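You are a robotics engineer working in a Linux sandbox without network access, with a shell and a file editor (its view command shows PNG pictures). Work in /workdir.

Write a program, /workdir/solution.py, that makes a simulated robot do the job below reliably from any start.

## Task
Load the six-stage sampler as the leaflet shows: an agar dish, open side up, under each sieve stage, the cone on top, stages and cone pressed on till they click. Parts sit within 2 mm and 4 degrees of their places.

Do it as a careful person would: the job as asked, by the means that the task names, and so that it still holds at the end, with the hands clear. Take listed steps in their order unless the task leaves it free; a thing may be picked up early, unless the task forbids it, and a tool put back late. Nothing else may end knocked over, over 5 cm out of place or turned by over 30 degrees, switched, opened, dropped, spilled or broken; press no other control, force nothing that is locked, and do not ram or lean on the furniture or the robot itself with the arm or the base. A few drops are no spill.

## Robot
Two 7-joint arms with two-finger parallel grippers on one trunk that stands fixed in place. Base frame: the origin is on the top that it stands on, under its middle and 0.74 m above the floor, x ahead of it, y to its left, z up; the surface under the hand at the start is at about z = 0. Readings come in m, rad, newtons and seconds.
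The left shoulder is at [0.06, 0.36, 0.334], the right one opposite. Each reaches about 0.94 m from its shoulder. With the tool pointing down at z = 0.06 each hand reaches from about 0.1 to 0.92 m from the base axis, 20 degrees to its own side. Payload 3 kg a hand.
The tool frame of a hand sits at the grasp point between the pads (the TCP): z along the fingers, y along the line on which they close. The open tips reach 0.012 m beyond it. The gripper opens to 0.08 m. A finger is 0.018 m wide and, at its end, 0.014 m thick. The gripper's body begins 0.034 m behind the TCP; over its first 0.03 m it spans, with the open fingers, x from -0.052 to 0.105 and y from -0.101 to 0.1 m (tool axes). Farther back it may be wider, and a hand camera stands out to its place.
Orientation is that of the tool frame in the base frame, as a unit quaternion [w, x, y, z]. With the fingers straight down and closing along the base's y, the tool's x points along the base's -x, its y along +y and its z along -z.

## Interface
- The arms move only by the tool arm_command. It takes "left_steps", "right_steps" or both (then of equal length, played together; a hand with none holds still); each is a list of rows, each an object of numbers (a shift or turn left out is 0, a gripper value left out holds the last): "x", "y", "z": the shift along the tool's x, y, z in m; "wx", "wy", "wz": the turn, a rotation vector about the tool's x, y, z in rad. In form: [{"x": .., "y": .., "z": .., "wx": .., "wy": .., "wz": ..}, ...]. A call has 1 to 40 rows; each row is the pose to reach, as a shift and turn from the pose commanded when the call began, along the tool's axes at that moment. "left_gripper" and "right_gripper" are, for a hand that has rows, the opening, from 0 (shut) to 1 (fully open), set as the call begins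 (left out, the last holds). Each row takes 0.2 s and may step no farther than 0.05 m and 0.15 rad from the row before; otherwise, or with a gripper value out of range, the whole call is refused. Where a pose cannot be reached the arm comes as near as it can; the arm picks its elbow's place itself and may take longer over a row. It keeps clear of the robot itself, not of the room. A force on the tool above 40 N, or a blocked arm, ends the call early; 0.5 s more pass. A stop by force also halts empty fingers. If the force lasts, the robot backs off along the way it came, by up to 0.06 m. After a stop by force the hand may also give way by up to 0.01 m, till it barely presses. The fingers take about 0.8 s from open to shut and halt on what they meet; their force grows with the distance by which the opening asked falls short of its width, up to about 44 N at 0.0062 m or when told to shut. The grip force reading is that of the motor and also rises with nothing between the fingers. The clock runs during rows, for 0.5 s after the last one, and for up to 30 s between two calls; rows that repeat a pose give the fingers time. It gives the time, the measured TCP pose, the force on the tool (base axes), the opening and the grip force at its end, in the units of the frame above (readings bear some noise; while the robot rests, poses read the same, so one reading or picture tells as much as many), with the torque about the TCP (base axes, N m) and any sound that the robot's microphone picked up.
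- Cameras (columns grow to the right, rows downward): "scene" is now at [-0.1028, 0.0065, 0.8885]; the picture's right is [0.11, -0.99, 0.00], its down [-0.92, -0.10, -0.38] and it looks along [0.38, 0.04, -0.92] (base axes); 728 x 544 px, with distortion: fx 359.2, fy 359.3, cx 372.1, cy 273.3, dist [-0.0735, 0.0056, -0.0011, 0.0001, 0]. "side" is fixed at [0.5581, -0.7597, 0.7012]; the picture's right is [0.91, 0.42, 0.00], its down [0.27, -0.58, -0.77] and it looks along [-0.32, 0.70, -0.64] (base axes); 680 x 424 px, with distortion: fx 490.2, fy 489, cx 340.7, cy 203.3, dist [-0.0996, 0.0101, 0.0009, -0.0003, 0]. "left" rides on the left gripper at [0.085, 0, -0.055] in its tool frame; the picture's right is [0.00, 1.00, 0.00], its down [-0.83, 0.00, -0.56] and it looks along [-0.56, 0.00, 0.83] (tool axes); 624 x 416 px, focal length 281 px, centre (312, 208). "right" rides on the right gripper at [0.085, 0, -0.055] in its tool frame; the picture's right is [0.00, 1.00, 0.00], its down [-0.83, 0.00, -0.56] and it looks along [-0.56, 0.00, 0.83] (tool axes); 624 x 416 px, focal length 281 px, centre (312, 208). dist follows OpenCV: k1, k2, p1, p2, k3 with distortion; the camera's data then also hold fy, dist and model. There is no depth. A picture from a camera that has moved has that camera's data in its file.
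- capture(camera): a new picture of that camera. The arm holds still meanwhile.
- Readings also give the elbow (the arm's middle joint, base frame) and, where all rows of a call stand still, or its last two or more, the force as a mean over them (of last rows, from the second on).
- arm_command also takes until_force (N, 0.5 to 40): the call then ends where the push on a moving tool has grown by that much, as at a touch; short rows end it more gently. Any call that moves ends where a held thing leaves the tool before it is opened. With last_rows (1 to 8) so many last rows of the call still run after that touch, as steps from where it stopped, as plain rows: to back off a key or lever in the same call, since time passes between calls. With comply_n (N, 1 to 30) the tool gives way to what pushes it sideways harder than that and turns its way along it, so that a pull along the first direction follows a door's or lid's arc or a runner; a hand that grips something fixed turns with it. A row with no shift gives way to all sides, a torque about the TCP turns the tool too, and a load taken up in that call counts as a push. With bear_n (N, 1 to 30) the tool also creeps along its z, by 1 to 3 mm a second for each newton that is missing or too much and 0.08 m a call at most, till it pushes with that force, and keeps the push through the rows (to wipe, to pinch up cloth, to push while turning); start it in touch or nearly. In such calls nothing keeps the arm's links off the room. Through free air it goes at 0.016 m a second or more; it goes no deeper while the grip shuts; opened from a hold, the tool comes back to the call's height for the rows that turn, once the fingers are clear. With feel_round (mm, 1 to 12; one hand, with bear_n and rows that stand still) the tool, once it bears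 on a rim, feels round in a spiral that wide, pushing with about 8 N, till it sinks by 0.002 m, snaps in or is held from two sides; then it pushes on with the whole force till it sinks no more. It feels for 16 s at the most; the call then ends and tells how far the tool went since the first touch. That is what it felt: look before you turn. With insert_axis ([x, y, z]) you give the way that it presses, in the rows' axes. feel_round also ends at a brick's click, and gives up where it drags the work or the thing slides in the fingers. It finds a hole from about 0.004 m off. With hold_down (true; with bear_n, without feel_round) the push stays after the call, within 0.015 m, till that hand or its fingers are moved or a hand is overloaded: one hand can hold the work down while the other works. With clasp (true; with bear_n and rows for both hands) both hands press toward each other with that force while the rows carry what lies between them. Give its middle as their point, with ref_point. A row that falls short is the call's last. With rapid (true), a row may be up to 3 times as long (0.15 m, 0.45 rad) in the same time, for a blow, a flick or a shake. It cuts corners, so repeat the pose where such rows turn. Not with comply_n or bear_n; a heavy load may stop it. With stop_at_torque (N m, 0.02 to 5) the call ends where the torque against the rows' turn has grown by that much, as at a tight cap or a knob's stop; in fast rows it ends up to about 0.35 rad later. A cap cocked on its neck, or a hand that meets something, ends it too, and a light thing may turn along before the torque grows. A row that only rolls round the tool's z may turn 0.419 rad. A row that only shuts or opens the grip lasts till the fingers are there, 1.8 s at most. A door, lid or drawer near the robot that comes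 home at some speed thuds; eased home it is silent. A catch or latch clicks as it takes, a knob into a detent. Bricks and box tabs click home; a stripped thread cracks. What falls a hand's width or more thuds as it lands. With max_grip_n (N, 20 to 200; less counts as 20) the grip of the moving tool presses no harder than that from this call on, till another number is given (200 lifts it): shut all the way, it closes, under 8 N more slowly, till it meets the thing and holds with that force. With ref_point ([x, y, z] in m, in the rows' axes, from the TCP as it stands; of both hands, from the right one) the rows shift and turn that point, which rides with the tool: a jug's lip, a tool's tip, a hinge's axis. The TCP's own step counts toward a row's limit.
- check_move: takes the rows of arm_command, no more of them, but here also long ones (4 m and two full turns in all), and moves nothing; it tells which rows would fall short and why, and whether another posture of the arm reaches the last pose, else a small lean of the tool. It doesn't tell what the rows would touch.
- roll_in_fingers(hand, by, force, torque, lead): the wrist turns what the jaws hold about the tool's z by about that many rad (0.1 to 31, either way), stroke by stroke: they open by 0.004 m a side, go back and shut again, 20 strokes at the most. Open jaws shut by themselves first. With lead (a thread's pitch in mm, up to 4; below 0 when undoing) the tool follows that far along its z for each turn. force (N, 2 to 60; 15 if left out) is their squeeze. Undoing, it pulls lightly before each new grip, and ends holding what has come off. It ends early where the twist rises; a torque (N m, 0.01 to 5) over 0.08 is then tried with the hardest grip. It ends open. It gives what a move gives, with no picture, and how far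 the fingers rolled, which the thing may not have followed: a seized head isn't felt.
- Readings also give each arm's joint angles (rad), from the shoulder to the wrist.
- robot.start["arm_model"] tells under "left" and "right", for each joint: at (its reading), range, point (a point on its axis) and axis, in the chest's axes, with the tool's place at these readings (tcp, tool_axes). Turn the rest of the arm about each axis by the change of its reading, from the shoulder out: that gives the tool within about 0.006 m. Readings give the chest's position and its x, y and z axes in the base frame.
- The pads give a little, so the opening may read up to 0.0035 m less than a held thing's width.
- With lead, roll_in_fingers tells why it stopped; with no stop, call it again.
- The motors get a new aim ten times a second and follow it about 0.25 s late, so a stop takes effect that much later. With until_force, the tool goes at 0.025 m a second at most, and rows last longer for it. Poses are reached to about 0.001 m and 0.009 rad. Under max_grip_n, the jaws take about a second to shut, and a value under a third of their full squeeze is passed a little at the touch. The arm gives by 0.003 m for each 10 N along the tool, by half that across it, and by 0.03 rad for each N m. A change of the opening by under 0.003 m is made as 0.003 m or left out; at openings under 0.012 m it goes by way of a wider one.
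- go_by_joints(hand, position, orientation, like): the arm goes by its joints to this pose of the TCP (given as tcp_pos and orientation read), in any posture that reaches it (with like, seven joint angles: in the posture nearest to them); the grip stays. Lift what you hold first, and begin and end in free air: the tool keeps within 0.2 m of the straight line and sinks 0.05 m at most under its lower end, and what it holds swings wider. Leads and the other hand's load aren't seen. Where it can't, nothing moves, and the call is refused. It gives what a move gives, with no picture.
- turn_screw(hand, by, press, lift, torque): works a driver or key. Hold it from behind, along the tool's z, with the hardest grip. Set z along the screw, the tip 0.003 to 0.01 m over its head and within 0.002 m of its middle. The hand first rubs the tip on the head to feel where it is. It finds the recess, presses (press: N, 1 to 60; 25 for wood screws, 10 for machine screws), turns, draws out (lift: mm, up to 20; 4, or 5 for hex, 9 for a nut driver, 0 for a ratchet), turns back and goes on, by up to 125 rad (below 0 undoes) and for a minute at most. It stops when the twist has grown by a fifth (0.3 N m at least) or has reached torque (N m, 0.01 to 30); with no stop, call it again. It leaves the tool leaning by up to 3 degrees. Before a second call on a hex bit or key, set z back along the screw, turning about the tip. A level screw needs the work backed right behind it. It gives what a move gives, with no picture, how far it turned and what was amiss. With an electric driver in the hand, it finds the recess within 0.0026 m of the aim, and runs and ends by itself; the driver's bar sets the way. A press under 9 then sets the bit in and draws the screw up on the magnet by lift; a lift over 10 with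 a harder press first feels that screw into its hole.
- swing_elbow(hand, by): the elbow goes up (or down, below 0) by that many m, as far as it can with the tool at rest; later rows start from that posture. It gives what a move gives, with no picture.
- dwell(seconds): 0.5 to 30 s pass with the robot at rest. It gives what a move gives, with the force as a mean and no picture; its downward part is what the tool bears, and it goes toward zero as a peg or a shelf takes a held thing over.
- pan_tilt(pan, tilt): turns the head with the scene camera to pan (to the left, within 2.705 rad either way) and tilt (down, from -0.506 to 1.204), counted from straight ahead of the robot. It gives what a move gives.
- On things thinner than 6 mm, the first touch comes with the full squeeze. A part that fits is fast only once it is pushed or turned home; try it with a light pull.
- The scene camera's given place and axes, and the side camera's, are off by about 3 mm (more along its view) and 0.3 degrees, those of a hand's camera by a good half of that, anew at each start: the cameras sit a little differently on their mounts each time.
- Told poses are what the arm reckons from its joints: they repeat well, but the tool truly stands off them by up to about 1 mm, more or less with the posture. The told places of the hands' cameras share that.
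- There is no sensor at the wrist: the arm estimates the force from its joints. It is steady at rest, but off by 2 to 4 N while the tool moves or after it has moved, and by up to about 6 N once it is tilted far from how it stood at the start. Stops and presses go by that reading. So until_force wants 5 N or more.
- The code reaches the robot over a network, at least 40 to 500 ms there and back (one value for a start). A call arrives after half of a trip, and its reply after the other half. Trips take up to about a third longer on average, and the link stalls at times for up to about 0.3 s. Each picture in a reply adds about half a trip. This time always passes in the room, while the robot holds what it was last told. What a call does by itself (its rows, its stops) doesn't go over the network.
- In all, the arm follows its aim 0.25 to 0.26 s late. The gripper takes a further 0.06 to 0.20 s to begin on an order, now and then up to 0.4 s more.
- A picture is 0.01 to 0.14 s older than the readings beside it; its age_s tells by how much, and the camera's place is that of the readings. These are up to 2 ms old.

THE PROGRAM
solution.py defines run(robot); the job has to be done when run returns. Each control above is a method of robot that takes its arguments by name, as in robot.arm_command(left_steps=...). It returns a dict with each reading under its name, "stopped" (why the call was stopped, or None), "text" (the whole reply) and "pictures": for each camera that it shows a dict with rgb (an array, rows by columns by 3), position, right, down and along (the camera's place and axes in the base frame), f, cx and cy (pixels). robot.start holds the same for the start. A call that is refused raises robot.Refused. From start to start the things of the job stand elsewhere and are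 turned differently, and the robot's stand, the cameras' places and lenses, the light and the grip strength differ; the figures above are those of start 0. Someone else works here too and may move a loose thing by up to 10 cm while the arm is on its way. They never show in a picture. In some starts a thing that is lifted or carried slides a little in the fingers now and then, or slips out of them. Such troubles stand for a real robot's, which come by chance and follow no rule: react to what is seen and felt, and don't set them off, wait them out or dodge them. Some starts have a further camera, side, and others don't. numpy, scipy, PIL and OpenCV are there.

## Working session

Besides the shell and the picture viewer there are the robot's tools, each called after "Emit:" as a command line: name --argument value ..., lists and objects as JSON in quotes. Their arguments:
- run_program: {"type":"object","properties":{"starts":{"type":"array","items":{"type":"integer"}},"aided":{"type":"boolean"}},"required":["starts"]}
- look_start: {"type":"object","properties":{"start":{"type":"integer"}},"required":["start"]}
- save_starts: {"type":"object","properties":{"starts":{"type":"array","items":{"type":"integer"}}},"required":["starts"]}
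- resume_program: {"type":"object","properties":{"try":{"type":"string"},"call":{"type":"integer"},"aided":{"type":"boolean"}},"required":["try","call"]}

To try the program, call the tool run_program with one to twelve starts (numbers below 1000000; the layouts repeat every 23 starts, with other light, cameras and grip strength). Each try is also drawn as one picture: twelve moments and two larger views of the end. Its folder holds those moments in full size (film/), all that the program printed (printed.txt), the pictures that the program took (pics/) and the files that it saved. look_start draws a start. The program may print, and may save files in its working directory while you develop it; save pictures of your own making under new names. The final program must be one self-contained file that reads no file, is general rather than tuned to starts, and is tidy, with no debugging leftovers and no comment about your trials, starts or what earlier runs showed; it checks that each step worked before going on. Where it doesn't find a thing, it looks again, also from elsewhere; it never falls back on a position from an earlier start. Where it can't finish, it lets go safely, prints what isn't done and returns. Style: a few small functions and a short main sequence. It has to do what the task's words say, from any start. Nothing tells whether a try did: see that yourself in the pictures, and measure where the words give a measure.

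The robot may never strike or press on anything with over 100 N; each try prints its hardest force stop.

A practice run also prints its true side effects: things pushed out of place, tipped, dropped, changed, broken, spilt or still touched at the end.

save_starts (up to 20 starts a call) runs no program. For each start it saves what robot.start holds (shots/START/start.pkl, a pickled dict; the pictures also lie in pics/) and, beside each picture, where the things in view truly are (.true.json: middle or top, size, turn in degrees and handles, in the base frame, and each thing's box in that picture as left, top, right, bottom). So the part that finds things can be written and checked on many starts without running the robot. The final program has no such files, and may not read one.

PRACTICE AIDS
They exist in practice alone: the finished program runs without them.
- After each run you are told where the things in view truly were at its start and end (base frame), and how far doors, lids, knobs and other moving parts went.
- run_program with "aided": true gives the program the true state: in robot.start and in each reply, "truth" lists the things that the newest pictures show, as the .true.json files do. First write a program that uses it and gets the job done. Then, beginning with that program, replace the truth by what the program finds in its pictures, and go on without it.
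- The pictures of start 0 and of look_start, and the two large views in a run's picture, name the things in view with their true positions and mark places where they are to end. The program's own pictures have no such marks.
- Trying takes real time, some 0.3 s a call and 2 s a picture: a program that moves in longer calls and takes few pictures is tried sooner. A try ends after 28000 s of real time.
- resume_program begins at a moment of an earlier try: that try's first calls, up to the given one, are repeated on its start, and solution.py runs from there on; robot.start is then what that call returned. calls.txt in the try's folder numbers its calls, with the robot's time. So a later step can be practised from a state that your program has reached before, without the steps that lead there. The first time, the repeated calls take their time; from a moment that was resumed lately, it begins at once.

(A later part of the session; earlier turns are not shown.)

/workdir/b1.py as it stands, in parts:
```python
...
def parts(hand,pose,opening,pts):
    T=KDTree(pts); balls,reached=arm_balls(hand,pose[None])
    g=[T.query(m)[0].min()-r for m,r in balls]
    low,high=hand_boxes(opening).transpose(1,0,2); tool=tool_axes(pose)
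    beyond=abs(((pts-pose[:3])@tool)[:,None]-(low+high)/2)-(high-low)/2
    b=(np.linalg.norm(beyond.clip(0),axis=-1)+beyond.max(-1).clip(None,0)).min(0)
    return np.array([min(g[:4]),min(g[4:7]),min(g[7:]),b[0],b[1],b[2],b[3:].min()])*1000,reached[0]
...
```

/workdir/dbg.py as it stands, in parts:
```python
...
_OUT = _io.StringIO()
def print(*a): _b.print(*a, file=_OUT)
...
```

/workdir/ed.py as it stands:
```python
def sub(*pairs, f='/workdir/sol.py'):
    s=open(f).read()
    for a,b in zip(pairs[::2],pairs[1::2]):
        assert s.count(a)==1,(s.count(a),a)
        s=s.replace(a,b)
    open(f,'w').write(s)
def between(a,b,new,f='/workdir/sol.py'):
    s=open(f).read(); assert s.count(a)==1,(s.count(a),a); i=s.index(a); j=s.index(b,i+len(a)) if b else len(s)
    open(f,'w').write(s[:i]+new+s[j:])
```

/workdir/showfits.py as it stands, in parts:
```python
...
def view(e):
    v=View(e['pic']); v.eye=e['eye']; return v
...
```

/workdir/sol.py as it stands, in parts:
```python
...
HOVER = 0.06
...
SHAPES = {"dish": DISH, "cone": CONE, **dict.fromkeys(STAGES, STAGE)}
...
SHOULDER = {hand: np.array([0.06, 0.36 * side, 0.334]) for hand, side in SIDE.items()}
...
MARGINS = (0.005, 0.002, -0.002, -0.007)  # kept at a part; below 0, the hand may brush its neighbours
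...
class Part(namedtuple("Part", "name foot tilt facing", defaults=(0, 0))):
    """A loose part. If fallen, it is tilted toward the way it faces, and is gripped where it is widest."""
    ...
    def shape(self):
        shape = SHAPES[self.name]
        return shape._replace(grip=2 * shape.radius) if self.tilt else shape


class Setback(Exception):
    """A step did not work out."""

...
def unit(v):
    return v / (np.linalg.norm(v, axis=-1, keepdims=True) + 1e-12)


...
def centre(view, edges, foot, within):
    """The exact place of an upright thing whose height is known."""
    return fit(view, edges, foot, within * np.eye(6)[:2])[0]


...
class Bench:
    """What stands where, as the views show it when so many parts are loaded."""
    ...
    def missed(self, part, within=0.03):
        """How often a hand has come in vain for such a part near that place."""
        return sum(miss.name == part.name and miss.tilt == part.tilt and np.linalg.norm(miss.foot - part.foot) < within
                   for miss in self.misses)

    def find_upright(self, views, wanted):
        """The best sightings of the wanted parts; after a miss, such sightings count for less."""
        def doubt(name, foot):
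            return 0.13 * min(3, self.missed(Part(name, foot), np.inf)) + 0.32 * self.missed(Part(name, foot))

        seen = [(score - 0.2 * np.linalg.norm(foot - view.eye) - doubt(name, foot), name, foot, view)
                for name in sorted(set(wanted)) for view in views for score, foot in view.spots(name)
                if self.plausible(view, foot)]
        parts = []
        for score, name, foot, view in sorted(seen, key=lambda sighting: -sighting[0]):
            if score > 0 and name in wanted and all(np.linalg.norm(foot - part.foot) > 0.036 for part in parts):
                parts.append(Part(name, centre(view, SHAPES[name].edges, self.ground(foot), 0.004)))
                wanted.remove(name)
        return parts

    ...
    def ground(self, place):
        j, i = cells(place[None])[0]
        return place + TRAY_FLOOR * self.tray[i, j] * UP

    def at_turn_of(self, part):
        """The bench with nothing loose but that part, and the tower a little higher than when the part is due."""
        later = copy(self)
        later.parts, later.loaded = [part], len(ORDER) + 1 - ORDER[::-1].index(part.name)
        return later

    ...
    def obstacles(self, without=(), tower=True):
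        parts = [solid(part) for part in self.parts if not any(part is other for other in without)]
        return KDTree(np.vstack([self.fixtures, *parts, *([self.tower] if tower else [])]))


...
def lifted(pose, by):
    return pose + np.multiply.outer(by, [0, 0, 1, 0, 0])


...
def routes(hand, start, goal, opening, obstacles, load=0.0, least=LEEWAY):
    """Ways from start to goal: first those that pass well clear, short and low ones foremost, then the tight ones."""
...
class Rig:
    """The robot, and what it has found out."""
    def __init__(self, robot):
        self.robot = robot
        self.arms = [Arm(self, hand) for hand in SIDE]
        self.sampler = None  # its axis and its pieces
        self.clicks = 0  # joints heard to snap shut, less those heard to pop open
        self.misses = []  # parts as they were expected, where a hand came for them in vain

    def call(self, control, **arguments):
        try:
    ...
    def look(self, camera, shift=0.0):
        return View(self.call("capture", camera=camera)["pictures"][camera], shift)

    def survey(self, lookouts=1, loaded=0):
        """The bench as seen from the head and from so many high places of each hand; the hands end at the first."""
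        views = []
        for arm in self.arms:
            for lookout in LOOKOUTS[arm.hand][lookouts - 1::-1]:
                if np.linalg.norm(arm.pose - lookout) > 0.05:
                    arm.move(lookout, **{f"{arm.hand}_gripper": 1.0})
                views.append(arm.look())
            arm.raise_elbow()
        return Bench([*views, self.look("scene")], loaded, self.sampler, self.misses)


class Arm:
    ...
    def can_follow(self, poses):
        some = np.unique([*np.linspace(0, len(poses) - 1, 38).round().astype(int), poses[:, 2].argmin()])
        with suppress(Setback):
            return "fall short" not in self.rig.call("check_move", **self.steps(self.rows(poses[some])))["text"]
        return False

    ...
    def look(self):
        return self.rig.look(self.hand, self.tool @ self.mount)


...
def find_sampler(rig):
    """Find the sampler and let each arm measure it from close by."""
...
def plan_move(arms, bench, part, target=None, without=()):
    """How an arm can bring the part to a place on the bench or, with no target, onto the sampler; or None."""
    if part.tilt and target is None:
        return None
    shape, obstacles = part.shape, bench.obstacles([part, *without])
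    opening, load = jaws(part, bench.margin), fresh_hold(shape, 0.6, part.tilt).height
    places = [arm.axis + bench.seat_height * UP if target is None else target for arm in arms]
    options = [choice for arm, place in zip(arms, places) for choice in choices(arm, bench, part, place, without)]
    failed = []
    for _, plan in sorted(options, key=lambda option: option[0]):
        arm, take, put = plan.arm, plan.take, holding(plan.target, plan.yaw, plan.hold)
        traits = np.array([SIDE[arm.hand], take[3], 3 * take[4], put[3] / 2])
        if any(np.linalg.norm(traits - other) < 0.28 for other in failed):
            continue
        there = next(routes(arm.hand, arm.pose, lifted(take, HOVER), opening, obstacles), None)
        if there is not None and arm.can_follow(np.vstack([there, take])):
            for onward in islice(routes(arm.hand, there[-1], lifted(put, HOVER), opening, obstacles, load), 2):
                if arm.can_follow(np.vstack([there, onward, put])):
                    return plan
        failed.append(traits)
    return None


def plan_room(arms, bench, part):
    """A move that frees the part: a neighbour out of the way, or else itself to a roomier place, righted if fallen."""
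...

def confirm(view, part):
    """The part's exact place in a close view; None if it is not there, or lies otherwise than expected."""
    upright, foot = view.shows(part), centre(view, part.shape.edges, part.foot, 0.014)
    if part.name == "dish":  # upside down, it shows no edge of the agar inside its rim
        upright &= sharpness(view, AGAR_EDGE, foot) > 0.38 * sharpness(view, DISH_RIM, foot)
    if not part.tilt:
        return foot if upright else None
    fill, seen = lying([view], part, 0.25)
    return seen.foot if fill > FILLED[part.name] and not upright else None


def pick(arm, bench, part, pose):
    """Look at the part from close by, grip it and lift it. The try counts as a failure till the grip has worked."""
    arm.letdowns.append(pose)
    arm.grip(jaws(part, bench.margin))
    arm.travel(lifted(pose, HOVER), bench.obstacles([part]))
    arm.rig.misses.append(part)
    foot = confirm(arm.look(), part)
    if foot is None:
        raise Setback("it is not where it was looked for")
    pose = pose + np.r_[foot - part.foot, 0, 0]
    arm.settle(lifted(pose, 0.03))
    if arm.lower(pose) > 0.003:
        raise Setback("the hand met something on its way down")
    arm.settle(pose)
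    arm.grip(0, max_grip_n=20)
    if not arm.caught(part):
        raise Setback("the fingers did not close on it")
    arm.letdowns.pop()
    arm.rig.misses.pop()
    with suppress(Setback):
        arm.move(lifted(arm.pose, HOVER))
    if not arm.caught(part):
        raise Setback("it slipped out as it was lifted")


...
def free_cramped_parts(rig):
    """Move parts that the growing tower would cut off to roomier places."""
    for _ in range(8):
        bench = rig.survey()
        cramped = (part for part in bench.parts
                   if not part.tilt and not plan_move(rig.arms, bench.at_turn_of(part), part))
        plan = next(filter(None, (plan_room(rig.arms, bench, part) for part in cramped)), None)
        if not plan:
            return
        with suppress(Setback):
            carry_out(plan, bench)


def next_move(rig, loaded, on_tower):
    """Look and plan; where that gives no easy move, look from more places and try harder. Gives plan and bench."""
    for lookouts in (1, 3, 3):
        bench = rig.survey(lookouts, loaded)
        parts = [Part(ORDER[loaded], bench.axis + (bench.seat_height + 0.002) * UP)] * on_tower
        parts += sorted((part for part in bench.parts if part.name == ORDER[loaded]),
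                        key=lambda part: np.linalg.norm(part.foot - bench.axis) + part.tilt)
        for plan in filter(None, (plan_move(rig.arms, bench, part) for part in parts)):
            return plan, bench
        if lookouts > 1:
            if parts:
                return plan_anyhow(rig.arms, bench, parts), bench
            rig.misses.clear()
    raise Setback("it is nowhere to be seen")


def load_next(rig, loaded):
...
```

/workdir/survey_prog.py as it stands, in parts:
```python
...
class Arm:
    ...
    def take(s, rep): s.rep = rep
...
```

```bash
cd /workdir && python - <<'E'
from ed import *
sub('''        return shape._replace(grip=2 * shape.radius) if self.tilt else shape
''','''        return shape._replace(grip=2 * shape.radius) if self.tilt else shape

    def resembles(self, other, within):
        return (self.name, self.tilt) == (other.name, other.tilt) and np.linalg.norm(self.foot - other.foot) < within
''',
'''        return sum(miss.name == part.name and miss.tilt == part.tilt and np.linalg.norm(miss.foot - part.foot) < within
                   for miss in self.misses)
''','''        return sum(part.resembles(miss, within) for miss in self.misses)
''',
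'''        """The best sightings of the wanted parts; after a miss, such sightings count for less."""''',
'''        """The wanted parts, each at the mean of its sightings; after a miss, such sightings count for less."""''',
'''doubt(name, foot), name, foot, view)
''','''doubt(name, foot), Part(name, foot), view.eye)
''',
'''        for score, name, foot, view in sorted(seen, key=lambda sighting: -sighting[0]):
            if score > 0 and name in wanted and all(np.linalg.norm(foot - part.foot) > 0.036 for part in parts):
                parts.append(Part(name, centre(view, SHAPES[name].edges, self.ground(foot), 0.004)))
                wanted.remove(name)
''','''        for score, best, _ in sorted(seen, key=lambda sighting: -sighting[0]):
            apart = all(np.linalg.norm(best.foot - part.foot) > 0.036 for part in parts)
            if score > 0 and best.name in wanted and apart:
                feet, eyes = np.stack([(part.foot, eye) for _, part, eye in seen if part.resembles(best, 0.022)], 1)
                foot = np.average(feet, 0, np.linalg.norm(feet - eyes, axis=1) ** -4)
                parts.append(Part(best.name, self.ground(foot)))
                wanted.remove(best.name)
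''',
'''        self.misses = []  # parts as they were expected, where a hand came for them in vain
''','''        self.misses = []  # parts as they were expected, where a hand came for them in vain
        self.measured = []  # parts as they were seen from close by, the latest first
''',
'''        return Bench([*views, self.look("scene")], loaded, self.sampler, self.misses)
''','''        bench = Bench([*views, self.look("scene")], loaded, self.sampler, self.misses)
        bench.parts = [self.refined(part) for part in bench.parts]
        return bench

    def refined(self, part):
        """The part at its place as measured from close by, if it is still seen about there."""
        return next((part._replace(foot=seen.foot) for seen in self.measured if part.resembles(seen, 0.012)), part)
''',
'''        raise Setback("it is not where it was looked for")
''','''        raise Setback("it is not where it was looked for")
    arm.rig.measured.insert(0, part._replace(foot=foot))
''',
'''    arm.rig.misses.pop()
''','''    arm.rig.misses.pop()
    arm.rig.measured.pop(0)
''',
'''3 * take[4], put[3] / 2])''','''3 * take[4], put[3] / 2, *60 * take[:2]])''',
'''def confirm(view, part):''','''def plan_ahead(arms, bench, part):
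    """A move that frees the part now, unless it can be taken as well at its turn."""
    for bench.margin in MARGINS:
        if plan_move(arms, bench.at_turn_of(part), part):
            break
        plan = plan_room(arms, bench, part)
        if plan:
            return plan
    return None


def confirm(view, part):''',
'''        bench = rig.survey()
        cramped = (part for part in bench.parts
                   if not part.tilt and not plan_move(rig.arms, bench.at_turn_of(part), part))
        plan = next(filter(None, (plan_room(rig.arms, bench, part) for part in cramped)), None)
''','''        rig.misses.clear()
        bench = rig.survey()
        plan = next(filter(None, (plan_ahead(rig.arms, bench, part) for part in bench.parts if not part.tilt)), None)
''')
E
awk 'length>120' sol.py; cat sol.py dbg.py > solution.py; cat >> solution.py <<'E'
def _run(robot):
    import time
    rig = Rig(robot); rig.sampler = find_sampler(rig)
    b = rig.survey(); k = [p.name for p in b.parts].index('purple'); T = np.array([.128, .249, 0])
    _b.print('survey error', (b.parts[k].foot - T) * 1000)
    out = unit(T - SHOULDER['left'] * [1, 1, 0])
    for e in (-7, -4, -2, 0, 2, 4, 7):
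        b.parts[k] = q = Part('purple', T + e / 1000 * out); t = time.time(); p = plan_ahead(rig.arms, b, q)
        _b.print(e, b.margin, p and (p.part.name, p.arm.hand, p.take[3:], round(float(p.hold.ahead) * 1000),
                 p.arm.can_follow(np.vstack([next(routes(p.arm.hand, p.arm.pose, lifted(p.take, HOVER), 0.065, b.obstacles([p.part]))), p.take - np.r_[e / 1000 * out, 0, 0]]))), round(time.time() - t))
    _OUT.truncate(0); _OUT.seek(0)
E
```

```text
(no output)
```

Emit:
run_program --starts '[140]' --aided true

```text
start 140: the program ran to its end; ended at 138 s after 300 calls; force stops 0; side effects: none; picture: runs/063_start140/film.png
truly, at the start (base frame, m): small agar dish middle [0.101, 0.149, 0.007], turned 157.0 degrees; small agar dish middle [0.386, -0.173, 0.011], turned -48.0 degrees; small agar dish middle [0.308, -0.028, 0.011], turned 156.0 degrees; small agar dish middle [0.316, 0.288, 0.007], turned 159.0 degrees; small agar dish middle [0.424, 0.199, 0.007], turned 163.0 degrees; small agar dish middle [0.125, 0.073, 0.007], turned -37.0 degrees; sieve stage middle [0.259, 0.453, 0.015], turned 29.0 degrees; sieve stage middle [0.128, 0.249, 0.015], turned 98.0 degrees; sieve stage middle [0.222, 0.574, 0.015], turned 114.0 degrees; sieve stage middle [0.376, 0.442, 0.015], turned 131.0 degrees; sieve stage middle [0.34, 0.576, 0.015], turned -73.0 degrees; sieve stage middle [0.213, 0.363, 0.015], turned -96.0 degrees; inlet cone middle [0.428, 0.314, 0.026], turned -96.0 degrees; leaflet middle [0.588, 0.346, 0.133], turned -82.0 degrees
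truly, at the end (base frame, m): small agar dish middle [0.101, 0.149, 0.007], turned 157.0 degrees; small agar dish middle [0.386, -0.173, 0.011], turned -48.0 degrees; small agar dish middle [0.308, -0.028, 0.011], turned 156.0 degrees; small agar dish middle [0.316, 0.288, 0.007], turned 159.0 degrees; small agar dish middle [0.424, 0.199, 0.007], turned 163.0 degrees; small agar dish middle [0.125, 0.073, 0.007], turned -37.0 degrees; sieve stage middle [0.259, 0.453, 0.015], turned 29.0 degrees; sieve stage middle [0.128, 0.249, 0.015], turned 98.0 degrees; sieve stage middle [0.222, 0.574, 0.015], turned 114.0 degrees; sieve stage middle [0.376, 0.442, 0.015], turned 131.0 degrees; sieve stage middle [0.34, 0.576, 0.015], turned -73.0 degrees; sieve stage middle [0.213, 0.363, 0.015], turned -96.0 degrees; inlet cone middle [0.428, 0.314, 0.026], turned -96.0 degrees; leaflet middle [0.588, 0.346, 0.133], turned -82.0 degrees
survey error [ 0.   -0.96  0.  ]
-7 -0.002 ('purple', 'left', array([-1.1 ,  0.92]), 2, True) 118
-4 0.005 ('purple', 'left', array([-1.17,  0.92]), 2, True) 4
-2 0.005 ('purple', 'left', array([-1.17,  0.92]), 2, True) 5
0 0.005 ('purple', 'left', array([-1.17,  0.92]), 2, True) 4
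2 0.005 ('purple', 'left', array([-1.17,  0.92]), 2, True) 8
4 0.005 ('purple', 'left', array([-1.17,  0.82]), 2, False) 7
7 0.005 ('purple', 'left', array([-1.17,  0.82]), 2, False) 8
END [('d', -10, 0), ('d', -6, 0), ('d', -6, 0), ('d', -10, 0), ('d', -10, 0), ('d', -10, 0), ('t', -10, 0), ('t', -10, 0), ('t', -10, 0), ('t', -10, 0
```

```bash
cd /workdir && cat sol.py dbg.py > solution.py; cat >> solution.py <<'E'
_fu = Bench.find_upright
Bench.find_upright = lambda s, *a: [p._replace(foot=p.foot + [0.002, -0.008, 0]) if p.name == 'purple' else p for p in _fu(s, *a)]
E
```

```text
(no output)
```

Emit:
run_program --starts '[140]' --aided true

```text
start 140: the program ran to its end; ended at 1242 s after 1100 calls; force stops 0; side effects: none; picture: runs/064_start140/film.png
truly, at the start (base frame, m): small agar dish middle [0.101, 0.149, 0.007], turned 157.0 degrees; small agar dish middle [0.386, -0.173, 0.011], turned -48.0 degrees; small agar dish middle [0.308, -0.028, 0.011], turned 156.0 degrees; small agar dish middle [0.316, 0.288, 0.007], turned 159.0 degrees; small agar dish middle [0.424, 0.199, 0.007], turned 163.0 degrees; small agar dish middle [0.125, 0.073, 0.007], turned -37.0 degrees; sieve stage middle [0.259, 0.453, 0.015], turned 29.0 degrees; sieve stage middle [0.128, 0.249, 0.015], turned 98.0 degrees; sieve stage middle [0.222, 0.574, 0.015], turned 114.0 degrees; sieve stage middle [0.376, 0.442, 0.015], turned 131.0 degrees; sieve stage middle [0.34, 0.576, 0.015], turned -73.0 degrees; sieve stage middle [0.213, 0.363, 0.015], turned -96.0 degrees; inlet cone middle [0.428, 0.314, 0.026], turned -96.0 degrees; leaflet middle [0.588, 0.346, 0.133], turned -82.0 degrees
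truly, at the end (base frame, m): small agar dish middle [0.247, 0.166, 0.065], turned -176.0 degrees; small agar dish middle [0.247, 0.167, 0.161], turned -76.0 degrees; small agar dish middle [0.247, 0.166, 0.137], turned -144.0 degrees; small agar dish middle [0.247, 0.166, 0.041], turned 130.0 degrees; small agar dish middle [0.248, 0.168, 0.113], turned 176.0 degrees; small agar dish middle [0.248, 0.167, 0.089], turned -48.0 degrees; sieve stage middle [0.248, 0.167, 0.049], turned -65.0 degrees; sieve stage middle [0.248, 0.167, 0.073], turned 144.0 degrees; sieve stage middle [0.248, 0.167, 0.097], turned -27.0 degrees; sieve stage middle [0.248, 0.167, 0.121], turned 131.0 degrees; sieve stage middle [0.248, 0.167, 0.145], turned -3.0 degrees; sieve stage middle [0.248, 0.167, 0.17], turned -108.0 degrees; inlet cone middle [0.248, 0.167, 0.205], turned -135.0 degrees; leaflet middle [0.588, 0.346, 0.133], turned -82.0 degrees
t: the left arm did not arrive (stopped in row 8 (left hand): the held thing left the tool; the commanded pose is now t
Another try with the yellow part: it is not where it was looked for.
plan_room for yellow: yellow
Another try with the yellow part: the left arm did not arrive (stopped in row 3 (left hand): the held thing left the tool; the commanded pose is now t
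plan_room for yellow: yellow
plan_room for yellow: yellow
Another try with the yellow part: the left arm did not arrive (stopped in row 9 (left hand): the held thing left the tool; the commanded pose is now t
plan_room for yellow: yellow
plan_room for yellow: yellow
The sampler is loaded.
END [('t', 1, 0), ('c', 1, 0)] 13 [1. 2.]
```

```bash
cd /workdir && grep -v '^  check' runs/064_start140/log.txt | grep -v '^  j\|NONE\|o0.00' | grep -A3 -B1 'plan_room for purple' | cut -c1-120 | head -14; grep -c 'Another' runs/064_start140/log.txt; cp sol.py solution.py; cp sol.py sol_v12.py
```

```text
plan_move purple [130.   240.03   0.  ] left twist -0.15 lean 0.82 to [180. 700.   0.]
plan_room for purple: purple
  fit confirm pic113 d[-3.2  10.18  0.  ] turn 0.0 sc 1.29 true-fit [ 1.2 -1.2  0. ] tilt 0
plan_move dish [314.68 284.75   0.  ] left twist 0.75 lean 0.3 to [247.78 166.34 178.  ]
plan_move dish [422.88 197.65   0.  ] right twist -0.15 lean 0.15 to [247.72 166.42 178.  ]
--
plan_move purple [126.8 250.2   0. ] left twist -0.00 lean 0.92 to [180. 700.   0.]
plan_room for purple: purple
  fit confirm pic165 d[ 1.09 -0.33  0.  ] turn 0.0 sc 1.25 true-fit [ 0.11 -0.88  0.  ] tilt 0
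  c170 t149.9 left [129.6 247.9  19.8] F[ 0.4 -1.7  1.6] o0.0547 q3 0.469  | 
  c171 t151.0 left [128.5 247.9  80.1] F[ 1.8 -0.5  0. ] o0.0432 q3 0.635 row 2 (left hand): the held thing left the too
7
```

Emit:
run_program --starts '[161,162,163,164,165,235,167,168,169,170,171,172]'

```text
start 161: the program ran to its end; ended at 906 s after 643 calls; force stops 0; side effects: none; picture: runs/065_start161/film.png
truly, at the start (base frame, m): small agar dish middle [0.448, -0.236, 0.007], turned 49.0 degrees; small agar dish middle [0.304, -0.223, 0.011], turned 42.0 degrees; small agar dish middle [0.353, -0.066, 0.007], turned 83.0 degrees; small agar dish middle [0.282, -0.089, 0.007], turned 124.0 degrees; small agar dish middle [0.419, -0.134, 0.007], turned 15.0 degrees; small agar dish middle [0.166, -0.45, 0.007], turned -10.0 degrees; sieve stage middle [0.387, 0.302, 0.015], turned -7.0 degrees; sieve stage middle [0.192, 0.393, 0.015], turned -44.0 degrees; sieve stage middle [0.292, 0.393, 0.015], turned -162.0 degrees; sieve stage middle [0.192, 0.147, 0.015], turned -74.0 degrees; sieve stage middle [0.007, 0.207, 0.015], turned 27.0 degrees; sieve stage middle [0.361, 0.169, 0.015], turned -158.0 degrees; inlet cone middle [0.351, 0.065, 0.026], turned -91.0 degrees; leaflet middle [0.584, 0.122, 0.133], turned -88.0 degrees; dish tray middle [0.312, -0.252, 0.005], turned -86.0 degrees
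truly, at the end (base frame, m): small agar dish middle [0.223, -0.002, 0.137], turned 160.0 degrees; small agar dish middle [0.224, -0.003, 0.089], turned 103.0 degrees; small agar dish middle [0.224, -0.003, 0.065], turned 107.0 degrees; small agar dish middle [0.224, -0.003, 0.041], turned -169.0 degrees; small agar dish middle [0.223, -0.003, 0.113], turned -57.0 degrees; small agar dish middle [0.224, -0.003, 0.162], turned 105.0 degrees; sieve stage middle [0.224, -0.003, 0.049], turned -37.0 degrees; sieve stage middle [0.224, -0.003, 0.073], turned -124.0 degrees; sieve stage middle [0.224, -0.003, 0.097], turned 124.0 degrees; sieve stage middle [0.224, -0.003, 0.121], turned -84.0 degrees; sieve stage middle [0.224, -0.003, 0.146], turned 27.0 degrees; sieve stage middle [0.224, -0.003, 0.17], turned -136.0 degrees; inlet cone middle [0.224, -0.003, 0.205], turned -120.0 degrees; dish tray middle [0.312, -0.252, 0.005], turned -86.0 degrees
The sampler is loaded.

start 162: the program ran to its end; ended at 913 s after 635 calls; force stops 0; side effects: none; picture: runs/065_start162/film.png
truly, at the start (base frame, m): small agar dish middle [0.359, -0.075, 0.007], turned -112.0 degrees; small agar dish middle [0.429, -0.252, 0.007], turned 160.0 degrees; small agar dish middle [0.534, -0.135, 0.007], turned -92.0 degrees; small agar dish middle [0.322, -0.277, 0.011], turned 78.0 degrees; small agar dish middle [0.278, -0.163, 0.011], turned -140.0 degrees; small agar dish middle [0.107, -0.164, 0.007], turned -3.0 degrees; sieve stage middle [0.435, 0.358, 0.015], turned -111.0 degrees; sieve stage middle [0.14, 0.113, 0.015], turned 175.0 degrees; sieve stage middle [0.209, 0.45, 0.015], turned 158.0 degrees; sieve stage middle [0.265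, 0.188, 0.015], turned -152.0 degrees; sieve stage middle [0.359, 0.043, 0.015], turned 118.0 degrees; sieve stage middle [0.302, 0.332, 0.015], turned -179.0 degrees; inlet cone middle [0.392, 0.222, 0.026], turned -9.0 degrees; leaflet middle [0.597, 0.178, 0.133], turned -91.0 degrees; dish tray middle [0.294, -0.256, 0.005], turned -95.0 degrees
truly, at the end (base frame, m): small agar dish middle [0.249, 0.005, 0.041], turned -59.0 degrees; small agar dish middle [0.248, 0.005, 0.137], turned 115.0 degrees; small agar dish middle [0.248, 0.003, 0.162], turned -64.0 degrees; small agar dish middle [0.248, 0.003, 0.113], turned -180.0 degrees; small agar dish middle [0.248, 0.004, 0.065], turned -162.0 degrees; small agar dish middle [0.249, 0.004, 0.089], turned 2.0 degrees; sieve stage middle [0.248, 0.004, 0.049], turned -165.0 degrees; sieve stage middle [0.248, 0.004, 0.073], turned 157.0 degrees; sieve stage middle [0.248, 0.004, 0.097], turned 65.0 degrees; sieve stage middle [0.248, 0.004, 0.121], turned -158.0 degrees; sieve stage middle [0.248, 0.004, 0.146], turned 127.0 degrees; sieve stage middle [0.248, 0.004, 0.17], turned 126.0 degrees; inlet cone middle [0.248, 0.004, 0.205], turned -47.0 degrees
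Another try with the dish part: the right arm did not arrive (stopped in row 9 (right hand): the held thing left the tool; the commanded pose is now the measured one).
Another try with the dish part: it is not where it was looked for.
The sampler is loaded.

start 163: the program ran to its end; ended at 997 s after 669 calls; force stops 0; side effects: none; picture: runs/065_start163/film.png
truly, at the start (base frame, m): small agar dish middle [0.101, 0.149, 0.007], turned 157.0 degrees; small agar dish middle [0.386, -0.173, 0.011], turned -48.0 degrees; small agar dish middle [0.308, -0.028, 0.011], turned 156.0 degrees; small agar dish middle [0.316, 0.288, 0.007], turned 159.0 degrees; small agar dish middle [0.424, 0.199, 0.007], turned 163.0 degrees; small agar dish middle [0.125, 0.073, 0.007], turned -37.0 degrees; sieve stage middle [0.259, 0.453, 0.015], turned 29.0 degrees; sieve stage middle [0.128, 0.249, 0.015], turned 98.0 degrees; sieve stage middle [0.222, 0.574, 0.015], turned 114.0 degrees; sieve stage middle [0.376, 0.442, 0.015], turned 131.0 degrees; sieve stage middle [0.34, 0.576, 0.015], turned -73.0 degrees; sieve stage middle [0.213, 0.363, 0.015], turned -96.0 degrees; inlet cone middle [0.428, 0.314, 0.026], turned -96.0 degrees; leaflet middle [0.588, 0.346, 0.133], turned -82.0 degrees
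truly, at the end (base frame, m): small agar dish middle [0.248, 0.166, 0.065], turned -171.0 degrees; small agar dish middle [0.248, 0.167, 0.162], turned -25.0 degrees; small agar dish middle [0.248, 0.166, 0.041], turned 137.0 degrees; small agar dish middle [0.249, 0.167, 0.113], turned 176.0 degrees; small agar dish middle [0.248, 0.166, 0.089], turned -74.0 degrees; sieve stage middle [0.248, 0.166, 0.049], turned -7.0 degrees; sieve stage middle [0.248, 0.166, 0.073], turned 118.0 degrees; sieve stage middle [0.248, 0.166, 0.097], turned 25.0 degrees; sieve stage middle [0.248, 0.166, 0.121], turned 37.0 degrees; sieve stage middle [0.248, 0.166, 0.146], turned -157.0 degrees; sieve stage middle [0.248, 0.166, 0.17], turned -145.0 degrees; inlet cone middle [0.248, 0.166, 0.205], turned -136.0 degrees; leaflet middle [0.588, 0.346, 0.133], turned -82.0 degrees
The sampler is loaded.

start 164: the program ran to its end; ended at 767 s after 604 calls; force stops 0; side effects: none; picture: runs/065_start164/film.png
truly, at the start (base frame, m): small agar dish middle [0.328, -0.077, 0.007], turned -72.0 degrees; small agar dish middle [0.513, -0.245, 0.007], turned 5.0 degrees; small agar dish middle [0.186, -0.107, 0.007], turned -125.0 degrees; small agar dish middle [0.399, -0.262, 0.011], turned 174.0 degrees; small agar dish middle [0.482, -0.136, 0.007], turned 109.0 degrees; small agar dish middle [0.325, -0.315, 0.011], turned 22.0 degrees; sieve stage middle [0.399, 0.361, 0.015], turned 116.0 degrees; sieve stage middle [0.216, 0.141, 0.015], turned -165.0 degrees; sieve stage middle [0.207, 0.287, 0.015], turned 161.0 degrees; sieve stage middle [0.426, 0.224, 0.015], turned 146.0 degrees; sieve stage middle [0.432, 0.082, 0.015], turned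 170.0 degrees; sieve stage middle [0.303, 0.227, 0.015], turned -67.0 degrees; inlet cone middle [0.512, 0.045, 0.026], turned 107.0 degrees; leaflet middle [0.672, 0.071, 0.133], turned -92.0 degrees; dish tray middle [0.359, -0.255, 0.005], turned -93.0 degrees
truly, at the end (base frame, m): small agar dish middle [0.302, 0.004, 0.041], turned -26.0 degrees; small agar dish middle [0.303, 0.003, 0.161], turned -55.0 degrees; small agar dish middle [0.303, 0.004, 0.065], turned -106.0 degrees; small agar dish middle [0.303, 0.003, 0.113], turned 137.0 degrees; small agar dish middle [0.303, 0.003, 0.089], turned 163.0 degrees; small agar dish middle [0.304, 0.003, 0.137], turned 1.0 degrees; sieve stage middle [0.303, 0.003, 0.049], turned 70.0 degrees; sieve stage middle [0.303, 0.003, 0.073], turned 179.0 degrees; sieve stage middle [0.303, 0.003, 0.097], turned 96.0 degrees; sieve stage middle [0.303, 0.003, 0.121], turned 112.0 degrees; sieve stage middle [0.303, 0.003, 0.145], turned -149.0 degrees; sieve stage middle [0.303, 0.003, 0.169], turned -94.0 degrees; inlet cone middle [0.303, 0.003, 0.204], turned 86.0 degrees; dish tray middle [0.359, -0.255, 0.005], turned -93.0 degrees
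Another try with the black part: it slipped out as it was lifted.
The sampler is loaded.

start 165: the program ran to its end; ended at 942 s after 599 calls; force stops 0; side effects: none; picture: runs/065_start165/film.png
truly, at the start (base frame, m): small agar dish middle [0.344, 0.149, 0.007], turned -119.0 degrees; small agar dish middle [0.391, -0.258, 0.011], turned 69.0 degrees; small agar dish middle [0.122, -0.227, 0.007], turned 107.0 degrees; small agar dish middle [0.414, 0.081, 0.007], turned -11.0 degrees; small agar dish middle [0.472, -0.256, 0.011], turned -83.0 degrees; small agar dish middle [0.371, -0.075, 0.007], turned 157.0 degrees; sieve stage middle [0.447, 0.43, 0.015], turned -78.0 degrees; sieve stage middle [0.202, 0.047, 0.015], turned -59.0 degrees; sieve stage middle [0.197, 0.282, 0.015], turned -34.0 degrees; sieve stage middle [0.322, 0.423, 0.015], turned -55.0 degrees; sieve stage middle [0.315, 0.237, 0.015], turned -24.0 degrees; sieve stage middle [0.261, 0.137, 0.015], turned -76.0 degrees; inlet cone middle [0.41, 0.272, 0.026], turned -91.0 degrees; leaflet middle [0.638, 0.245, 0.133], turned -88.0 degrees
truly, at the end (base frame, m): small agar dish middle [0.3, 0.018, 0.065], turned -114.0 degrees; small agar dish middle [0.3, 0.017, 0.113], turned 59.0 degrees; small agar dish middle [0.3, 0.017, 0.137], turned 99.0 degrees; small agar dish middle [0.299, 0.017, 0.041], turned -30.0 degrees; small agar dish middle [0.3, 0.017, 0.161], turned -6.0 degrees; small agar dish middle [0.3, 0.017, 0.089], turned -159.0 degrees; sieve stage middle [0.3, 0.017, 0.049], turned -126.0 degrees; sieve stage middle [0.3, 0.017, 0.073], turned -21.0 degrees; sieve stage middle [0.3, 0.017, 0.097], turned -43.0 degrees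; sieve stage middle [0.3, 0.017, 0.121], turned -124.0 degrees; sieve stage middle [0.3, 0.017, 0.145], turned -25.0 degrees; sieve stage middle [0.3, 0.017, 0.169], turned -87.0 degrees; inlet cone middle [0.3, 0.017, 0.204], turned -132.0 degrees; dish tray middle [0.404, -0.272, 0.005], turned -103.0 degrees
Another try with the dish part: the fingers did not close on it.
The sampler is loaded.

start 235: the program ran to its end; ended at 916 s after 604 calls; force stops 0; side effects: none; picture: runs/065_start235/film.png
truly, at the start (base frame, m): small agar dish middle [0.278, 0.319, 0.007], turned -110.0 degrees; small agar dish middle [0.383, -0.008, 0.011], turned 177.0 degrees; small agar dish middle [0.188, 0.07, 0.007], turned 49.0 degrees; small agar dish middle [0.515, 0.044, 0.007], turned -38.0 degrees; small agar dish middle [0.621, -0.028, 0.007], turned 123.0 degrees; small agar dish middle [0.505, -0.033, 0.007], turned -176.0 degrees; sieve stage middle [0.44, 0.406, 0.015], turned -22.0 degrees; sieve stage middle [0.416, 0.09, 0.015], turned 1.0 degrees; sieve stage middle [0.474, 0.569, 0.015], turned 126.0 degrees; sieve stage middle [0.244, 0.619, 0.015], turned 18.0 degrees; sieve stage middle [0.338, 0.509, 0.015], turned -154.0 degrees; sieve stage middle [0.257, 0.405, 0.015], turned -155.0 degrees; inlet cone middle [0.497, 0.287, 0.026], turned -109.0 degrees; dish tray middle [0.35, -0.111, 0.005], turned -98.0 degrees; leaflet middle [0.668, 0.294, 0.133], turned -92.0 degrees
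truly, at the end (base frame, m): small agar dish middle [0.304, 0.192, 0.041], turned -107.0 degrees; small agar dish middle [0.303, 0.192, 0.089], turned 162.0 degrees; small agar dish middle [0.303, 0.192, 0.065], turned 42.0 degrees; small agar dish middle [0.303, 0.193, 0.113], turned -5.0 degrees; small agar dish middle [0.303, 0.192, 0.161], turned 141.0 degrees; small agar dish middle [0.303, 0.193, 0.137], turned -103.0 degrees; sieve stage middle [0.303, 0.192, 0.049], turned -46.0 degrees; sieve stage middle [0.303, 0.192, 0.073], turned 4.0 degrees; sieve stage middle [0.303, 0.192, 0.097], turned 64.0 degrees; sieve stage middle [0.303, 0.192, 0.121], turned -70.0 degrees; sieve stage middle [0.303, 0.192, 0.145], turned 144.0 degrees; sieve stage middle [0.303, 0.192, 0.169], turned 158.0 degrees; inlet cone middle [0.303, 0.192, 0.204], turned -139.0 degrees
The sampler is loaded.

start 167: the program ran to its end; ended at 781 s after 635 calls; force stops 0; side effects: none; picture: runs/065_start167/film.png
truly, at the start (base frame, m): small agar dish middle [0.371, 0.016, 0.007], turned 132.0 degrees; small agar dish middle [0.335, -0.22, 0.011], turned -86.0 degrees; small agar dish middle [0.242, -0.131, 0.011], turned -89.0 degrees; small agar dish middle [0.431, -0.152, 0.007], turned 173.0 degrees; small agar dish middle [0.157, 0.012, 0.007], turned -35.0 degrees; small agar dish middle [0.445, -0.263, 0.007], turned -147.0 degrees; sieve stage middle [0.249, 0.525, 0.015], turned 109.0 degrees; sieve stage middle [0.157, 0.261, 0.015], turned 127.0 degrees; sieve stage middle [0.467, 0.408, 0.015], turned 0.0 degrees; sieve stage middle [0.279, 0.244, 0.015], turned -97.0 degrees; sieve stage middle [0.357, 0.519, 0.015], turned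 149.0 degrees; sieve stage middle [0.172, 0.156, 0.015], turned 4.0 degrees; inlet cone middle [0.474, 0.177, 0.026], turned 28.0 degrees; leaflet middle [0.65, 0.236, 0.133], turned -92.0 degrees
truly, at the end (base frame, m): small agar dish middle [0.284, 0.116, 0.041], turned 141.0 degrees; small agar dish middle [0.285, 0.117, 0.137], turned -13.0 degrees; small agar dish middle [0.285, 0.117, 0.089], turned -24.0 degrees; small agar dish middle [0.284, 0.117, 0.113], turned -143.0 degrees; small agar dish middle [0.285, 0.118, 0.065], turned -28.0 degrees; small agar dish middle [0.285, 0.116, 0.161], turned -40.0 degrees; sieve stage middle [0.285, 0.117, 0.049], turned 21.0 degrees; sieve stage middle [0.285, 0.117, 0.073], turned 125.0 degrees; sieve stage middle [0.285, 0.117, 0.097], turned -54.0 degrees; sieve stage middle [0.285, 0.117, 0.121], turned -94.0 degrees; sieve stage middle [0.285, 0.117, 0.145], turned 73.0 degrees; sieve stage middle [0.285, 0.117, 0.169], turned 43.0 degrees; inlet cone middle [0.285, 0.117, 0.205], turned 4.0 degrees
Another try with the purple part: the hand met something on its way down.
The sampler is loaded.

start 168: the program ran to its end; ended at 1007 s after 574 calls; force stops 0; side effects: none; picture: runs/065_start168/film.png
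truly, at the start (base frame, m): small agar dish middle [0.142, -0.128, 0.007], turned 158.0 degrees; small agar dish middle [0.248, -0.058, 0.007], turned -27.0 degrees; small agar dish middle [0.153, -0.217, 0.007], turned 155.0 degrees; small agar dish middle [0.304, -0.149, 0.011], turned 81.0 degrees; small agar dish middle [0.316, -0.253, 0.011], turned -10.0 degrees; small agar dish middle [0.416, -0.285, 0.011], turned -89.0 degrees; sieve stage middle [0.483, 0.506, 0.015], turned -157.0 degrees; sieve stage middle [0.457, 0.415, 0.015], turned 94.0 degrees; sieve stage middle [0.376, 0.188, 0.015], turned -108.0 degrees; sieve stage middle [0.543, 0.395, 0.015], turned 41.0 degrees; sieve stage middle [0.467, 0.222, 0.015], turned -109.0 degrees; sieve stage middle [0.532, 0.302, 0.015], turned -169.0 degrees; inlet cone middle [0.442, 0.078, 0.026], turned -134.0 degrees; leaflet middle [0.7, 0.207, 0.133], turned -100.0 degrees; dish tray middle [0.368, -0.175, 0.005], turned -101.0 degrees
truly, at the end (base frame, m): small agar dish middle [0.315, 0.065, 0.089], turned -171.0 degrees; small agar dish middle [0.315, 0.064, 0.041], turned -70.0 degrees; small agar dish middle [0.315, 0.064, 0.137], turned -165.0 degrees; small agar dish middle [0.315, 0.064, 0.065], turned 150.0 degrees; small agar dish middle [0.315, 0.064, 0.113], turned 53.0 degrees; small agar dish middle [0.315, 0.063, 0.161], turned -136.0 degrees; sieve stage middle [0.315, 0.064, 0.049], turned 126.0 degrees; sieve stage middle [0.315, 0.064, 0.073], turned 46.0 degrees; sieve stage middle [0.315, 0.064, 0.097], turned -60.0 degrees; sieve stage middle [0.315, 0.064, 0.121], turned -38.0 degrees; sieve stage middle [0.315, 0.064, 0.145], turned -174.0 degrees; sieve stage middle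 [0.315, 0.064, 0.169], turned 149.0 degrees; inlet cone middle [0.315, 0.064, 0.204], turned 136.0 degrees
The sampler is loaded.

start 169: the program ran to its end; ended at 881 s after 586 calls; force stops 0; side effects: none; picture: runs/065_start169/film.png
truly, at the start (base frame, m): small agar dish middle [0.286, -0.17, 0.011], turned 144.0 degrees; small agar dish middle [0.246, -0.019, 0.007], turned -2.0 degrees; small agar dish middle [0.41, -0.048, 0.007], turned -38.0 degrees; small agar dish middle [0.498, 0.045, 0.007], turned -3.0 degrees; small agar dish middle [0.33, -0.404, 0.007], turned 173.0 degrees; small agar dish middle [0.479, -0.186, 0.007], turned -119.0 degrees; sieve stage middle [0.259, 0.353, 0.015], turned -8.0 degrees; sieve stage middle [0.516, 0.27, 0.015], turned -139.0 degrees; sieve stage middle [0.355, 0.389, 0.015], turned -105.0 degrees; sieve stage middle [0.328, 0.257, 0.015], turned 119.0 degrees; sieve stage middle [0.491, 0.115, 0.015], turned -96.0 degrees; sieve stage middle [0.394, 0.132, 0.015], turned 15.0 degrees; inlet cone middle [0.465, 0.367, 0.026], turned 24.0 degrees; leaflet middle [0.664, 0.119, 0.133], turned -99.0 degrees; dish tray middle [0.337, -0.209, 0.005], turned -96.0 degrees
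truly, at the end (base frame, m): small agar dish middle [0.293, 0.052, 0.113], turned 172.0 degrees; small agar dish middle [0.293, 0.052, 0.041], turned 53.0 degrees; small agar dish middle [0.293, 0.051, 0.065], turned -53.0 degrees; small agar dish middle [0.293, 0.052, 0.089], turned -63.0 degrees; small agar dish middle [0.293, 0.051, 0.161], turned -91.0 degrees; small agar dish middle [0.293, 0.051, 0.137], turned -30.0 degrees; sieve stage middle [0.293, 0.052, 0.049], turned 13.0 degrees; sieve stage middle [0.293, 0.052, 0.073], turned -171.0 degrees; sieve stage middle [0.293, 0.052, 0.097], turned -155.0 degrees; sieve stage middle [0.293, 0.052, 0.121], turned 89.0 degrees; sieve stage middle [0.293, 0.052, 0.145], turned -119.0 degrees; sieve stage middle [0.293, 0.052, 0.169], turned -20.0 degrees; inlet cone middle [0.293, 0.052, 0.204], turned -30.0 degrees; dish tray middle [0.337, -0.209, 0.005], turned -96.0 degrees
The sampler is loaded.

start 170: the program ran to its end; ended at 833 s after 612 calls; force stops 0; side effects: none; picture: runs/065_start170/film.png
truly, at the start (base frame, m): small agar dish middle [0.271, -0.417, 0.007], turned -174.0 degrees; small agar dish middle [0.478, 0.092, 0.007], turned -148.0 degrees; small agar dish middle [0.467, -0.062, 0.007], turned -164.0 degrees; small agar dish middle [0.189, -0.169, 0.007], turned 139.0 degrees; small agar dish middle [0.293, -0.212, 0.011], turned -18.0 degrees; small agar dish middle [0.149, -0.27, 0.007], turned 164.0 degrees; sieve stage middle [0.428, 0.314, 0.015], turned 172.0 degrees; sieve stage middle [0.327, 0.346, 0.015], turned 67.0 degrees; sieve stage middle [0.506, 0.414, 0.015], turned -88.0 degrees; sieve stage middle [0.215, 0.308, 0.015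], turned -175.0 degrees; sieve stage middle [0.397, 0.233, 0.015], turned -86.0 degrees; sieve stage middle [0.367, 0.094, 0.015], turned 128.0 degrees; inlet cone middle [0.166, 0.206, 0.026], turned 93.0 degrees; leaflet middle [0.632, 0.143, 0.133], turned -90.0 degrees; dish tray middle [0.333, -0.203, 0.005], turned -91.0 degrees
truly, at the end (base frame, m): small agar dish middle [0.269, 0.053, 0.162], turned -95.0 degrees; small agar dish middle [0.27, 0.053, 0.041], turned -144.0 degrees; small agar dish middle [0.269, 0.053, 0.065], turned -129.0 degrees; small agar dish middle [0.269, 0.054, 0.089], turned 116.0 degrees; small agar dish middle [0.269, 0.052, 0.113], turned 39.0 degrees; small agar dish middle [0.269, 0.053, 0.137], turned 165.0 degrees; sieve stage middle [0.269, 0.053, 0.049], turned 107.0 degrees; sieve stage middle [0.269, 0.053, 0.073], turned 15.0 degrees; sieve stage middle [0.269, 0.053, 0.097], turned -142.0 degrees; sieve stage middle [0.269, 0.053, 0.121], turned 131.0 degrees; sieve stage middle [0.269, 0.053, 0.146], turned -120.0 degrees; sieve stage middle [0.269, 0.053, 0.17], turned -160.0 degrees; inlet cone middle [0.269, 0.053, 0.205], turned 163.0 degrees; dish tray middle [0.333, -0.203, 0.005], turned -91.0 degrees
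Another try with the dish part: it is not where it was looked for.
The sampler is loaded.

start 171: the program ran to its end; ended at 850 s after 599 calls; force stops 0; side effects: none; picture: runs/065_start171/film.png
truly, at the start (base frame, m): small agar dish middle [0.257, -0.121, 0.011], turned 12.0 degrees; small agar dish middle [0.439, 0.177, 0.007], turned 25.0 degrees; small agar dish middle [0.361, -0.345, 0.007], turned 3.0 degrees; small agar dish middle [0.243, -0.201, 0.011], turned -45.0 degrees; small agar dish middle [0.44, -0.18, 0.007], turned -31.0 degrees; small agar dish middle [0.458, -0.096, 0.007], turned 81.0 degrees; sieve stage middle [0.39, 0.307, 0.015], turned -172.0 degrees; sieve stage middle [0.174, 0.234, 0.015], turned -52.0 degrees; sieve stage middle [0.44, 0.566, 0.015], turned -173.0 degrees; sieve stage middle [0.1, 0.553, 0.015], turned -121.0 degrees; sieve stage middle [0.451, 0.427, 0.015], turned -159.0 degrees; sieve stage middle [0.319, 0.417, 0.015], turned -88.0 degrees; inlet cone middle [0.355, 0.075, 0.026], turned -148.0 degrees; leaflet middle [0.603, 0.324, 0.133], turned -92.0 degrees; dish tray middle [0.312, -0.131, 0.005], turned -91.0 degrees
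truly, at the end (base frame, m): small agar dish middle [0.245, 0.124, 0.065], turned 73.0 degrees; small agar dish middle [0.245, 0.124, 0.041], turned 0.0 degrees; small agar dish middle [0.245, 0.124, 0.161], turned 69.0 degrees; small agar dish middle [0.245, 0.124, 0.089], turned 17.0 degrees; small agar dish middle [0.245, 0.124, 0.137], turned 93.0 degrees; small agar dish middle [0.246, 0.125, 0.113], turned 156.0 degrees; sieve stage middle [0.245, 0.125, 0.049], turned 137.0 degrees; sieve stage middle [0.245, 0.125, 0.073], turned 24.0 degrees; sieve stage middle [0.245, 0.125, 0.097], turned 107.0 degrees; sieve stage middle [0.245, 0.125, 0.121], turned 109.0 degrees; sieve stage middle [0.245, 0.125, 0.145], turned 139.0 degrees; sieve stage middle [0.245, 0.125, 0.169], turned -151.0 degrees; inlet cone middle [0.245, 0.125, 0.204], turned 174.0 degrees; leaflet middle [0.603, 0.324, 0.133], turned -92.0 degrees
Another try with the dish part: it is not where it was looked for.
The sampler is loaded.

start 172: the program ran to its end; ended at 749 s after 590 calls; force stops 0; side effects: none; picture: runs/065_start172/film.png
truly, at the start (base frame, m): small agar dish middle [0.403, 0.012, 0.007], turned -148.0 degrees; small agar dish middle [0.117, 0.001, 0.007], turned 45.0 degrees; small agar dish middle [0.499, -0.185, 0.007], turned -73.0 degrees; small agar dish middle [0.331, -0.14, 0.011], turned -86.0 degrees; small agar dish middle [0.379, -0.243, 0.011], turned -91.0 degrees; small agar dish middle [0.417, -0.366, 0.007], turned 159.0 degrees; sieve stage middle [0.468, 0.308, 0.015], turned 91.0 degrees; sieve stage middle [0.37, 0.176, 0.015], turned -63.0 degrees; sieve stage middle [0.379, 0.288, 0.015], turned -85.0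 degrees; sieve stage middle [0.47, 0.183, 0.015], turned -170.0 degrees; sieve stage middle [0.201, 0.219, 0.015], turned -122.0 degrees; sieve stage middle [0.183, 0.1, 0.015], turned -116.0 degrees; inlet cone middle [0.234, 0.341, 0.026], turned -164.0 degrees; leaflet middle [0.649, 0.168, 0.133], turned -86.0 degrees; dish tray middle [0.361, -0.18, 0.005], turned -93.0 degrees
truly, at the end (base frame, m): small agar dish middle [0.305, 0.078, 0.041], turned 148.0 degrees; small agar dish middle [0.305, 0.078, 0.065], turned 52.0 degrees; small agar dish middle [0.305, 0.079, 0.113], turned 57.0 degrees; small agar dish middle [0.305, 0.078, 0.089], turned -21.0 degrees; small agar dish middle [0.304, 0.078, 0.137], turned -25.0 degrees; small agar dish middle [0.305, 0.078, 0.161], turned 169.0 degrees; sieve stage middle [0.305, 0.078, 0.049], turned 41.0 degrees; sieve stage middle [0.305, 0.078, 0.073], turned -28.0 degrees; sieve stage middle [0.305, 0.078, 0.097], turned -122.0 degrees; sieve stage middle [0.305, 0.078, 0.121], turned 165.0 degrees; sieve stage middle [0.305, 0.078, 0.145], turned -163.0 degrees; sieve stage middle [0.305, 0.078, 0.169], turned -173.0 degrees; inlet cone middle [0.305, 0.078, 0.204], turned 153.0 degrees
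The sampler is loaded.
```

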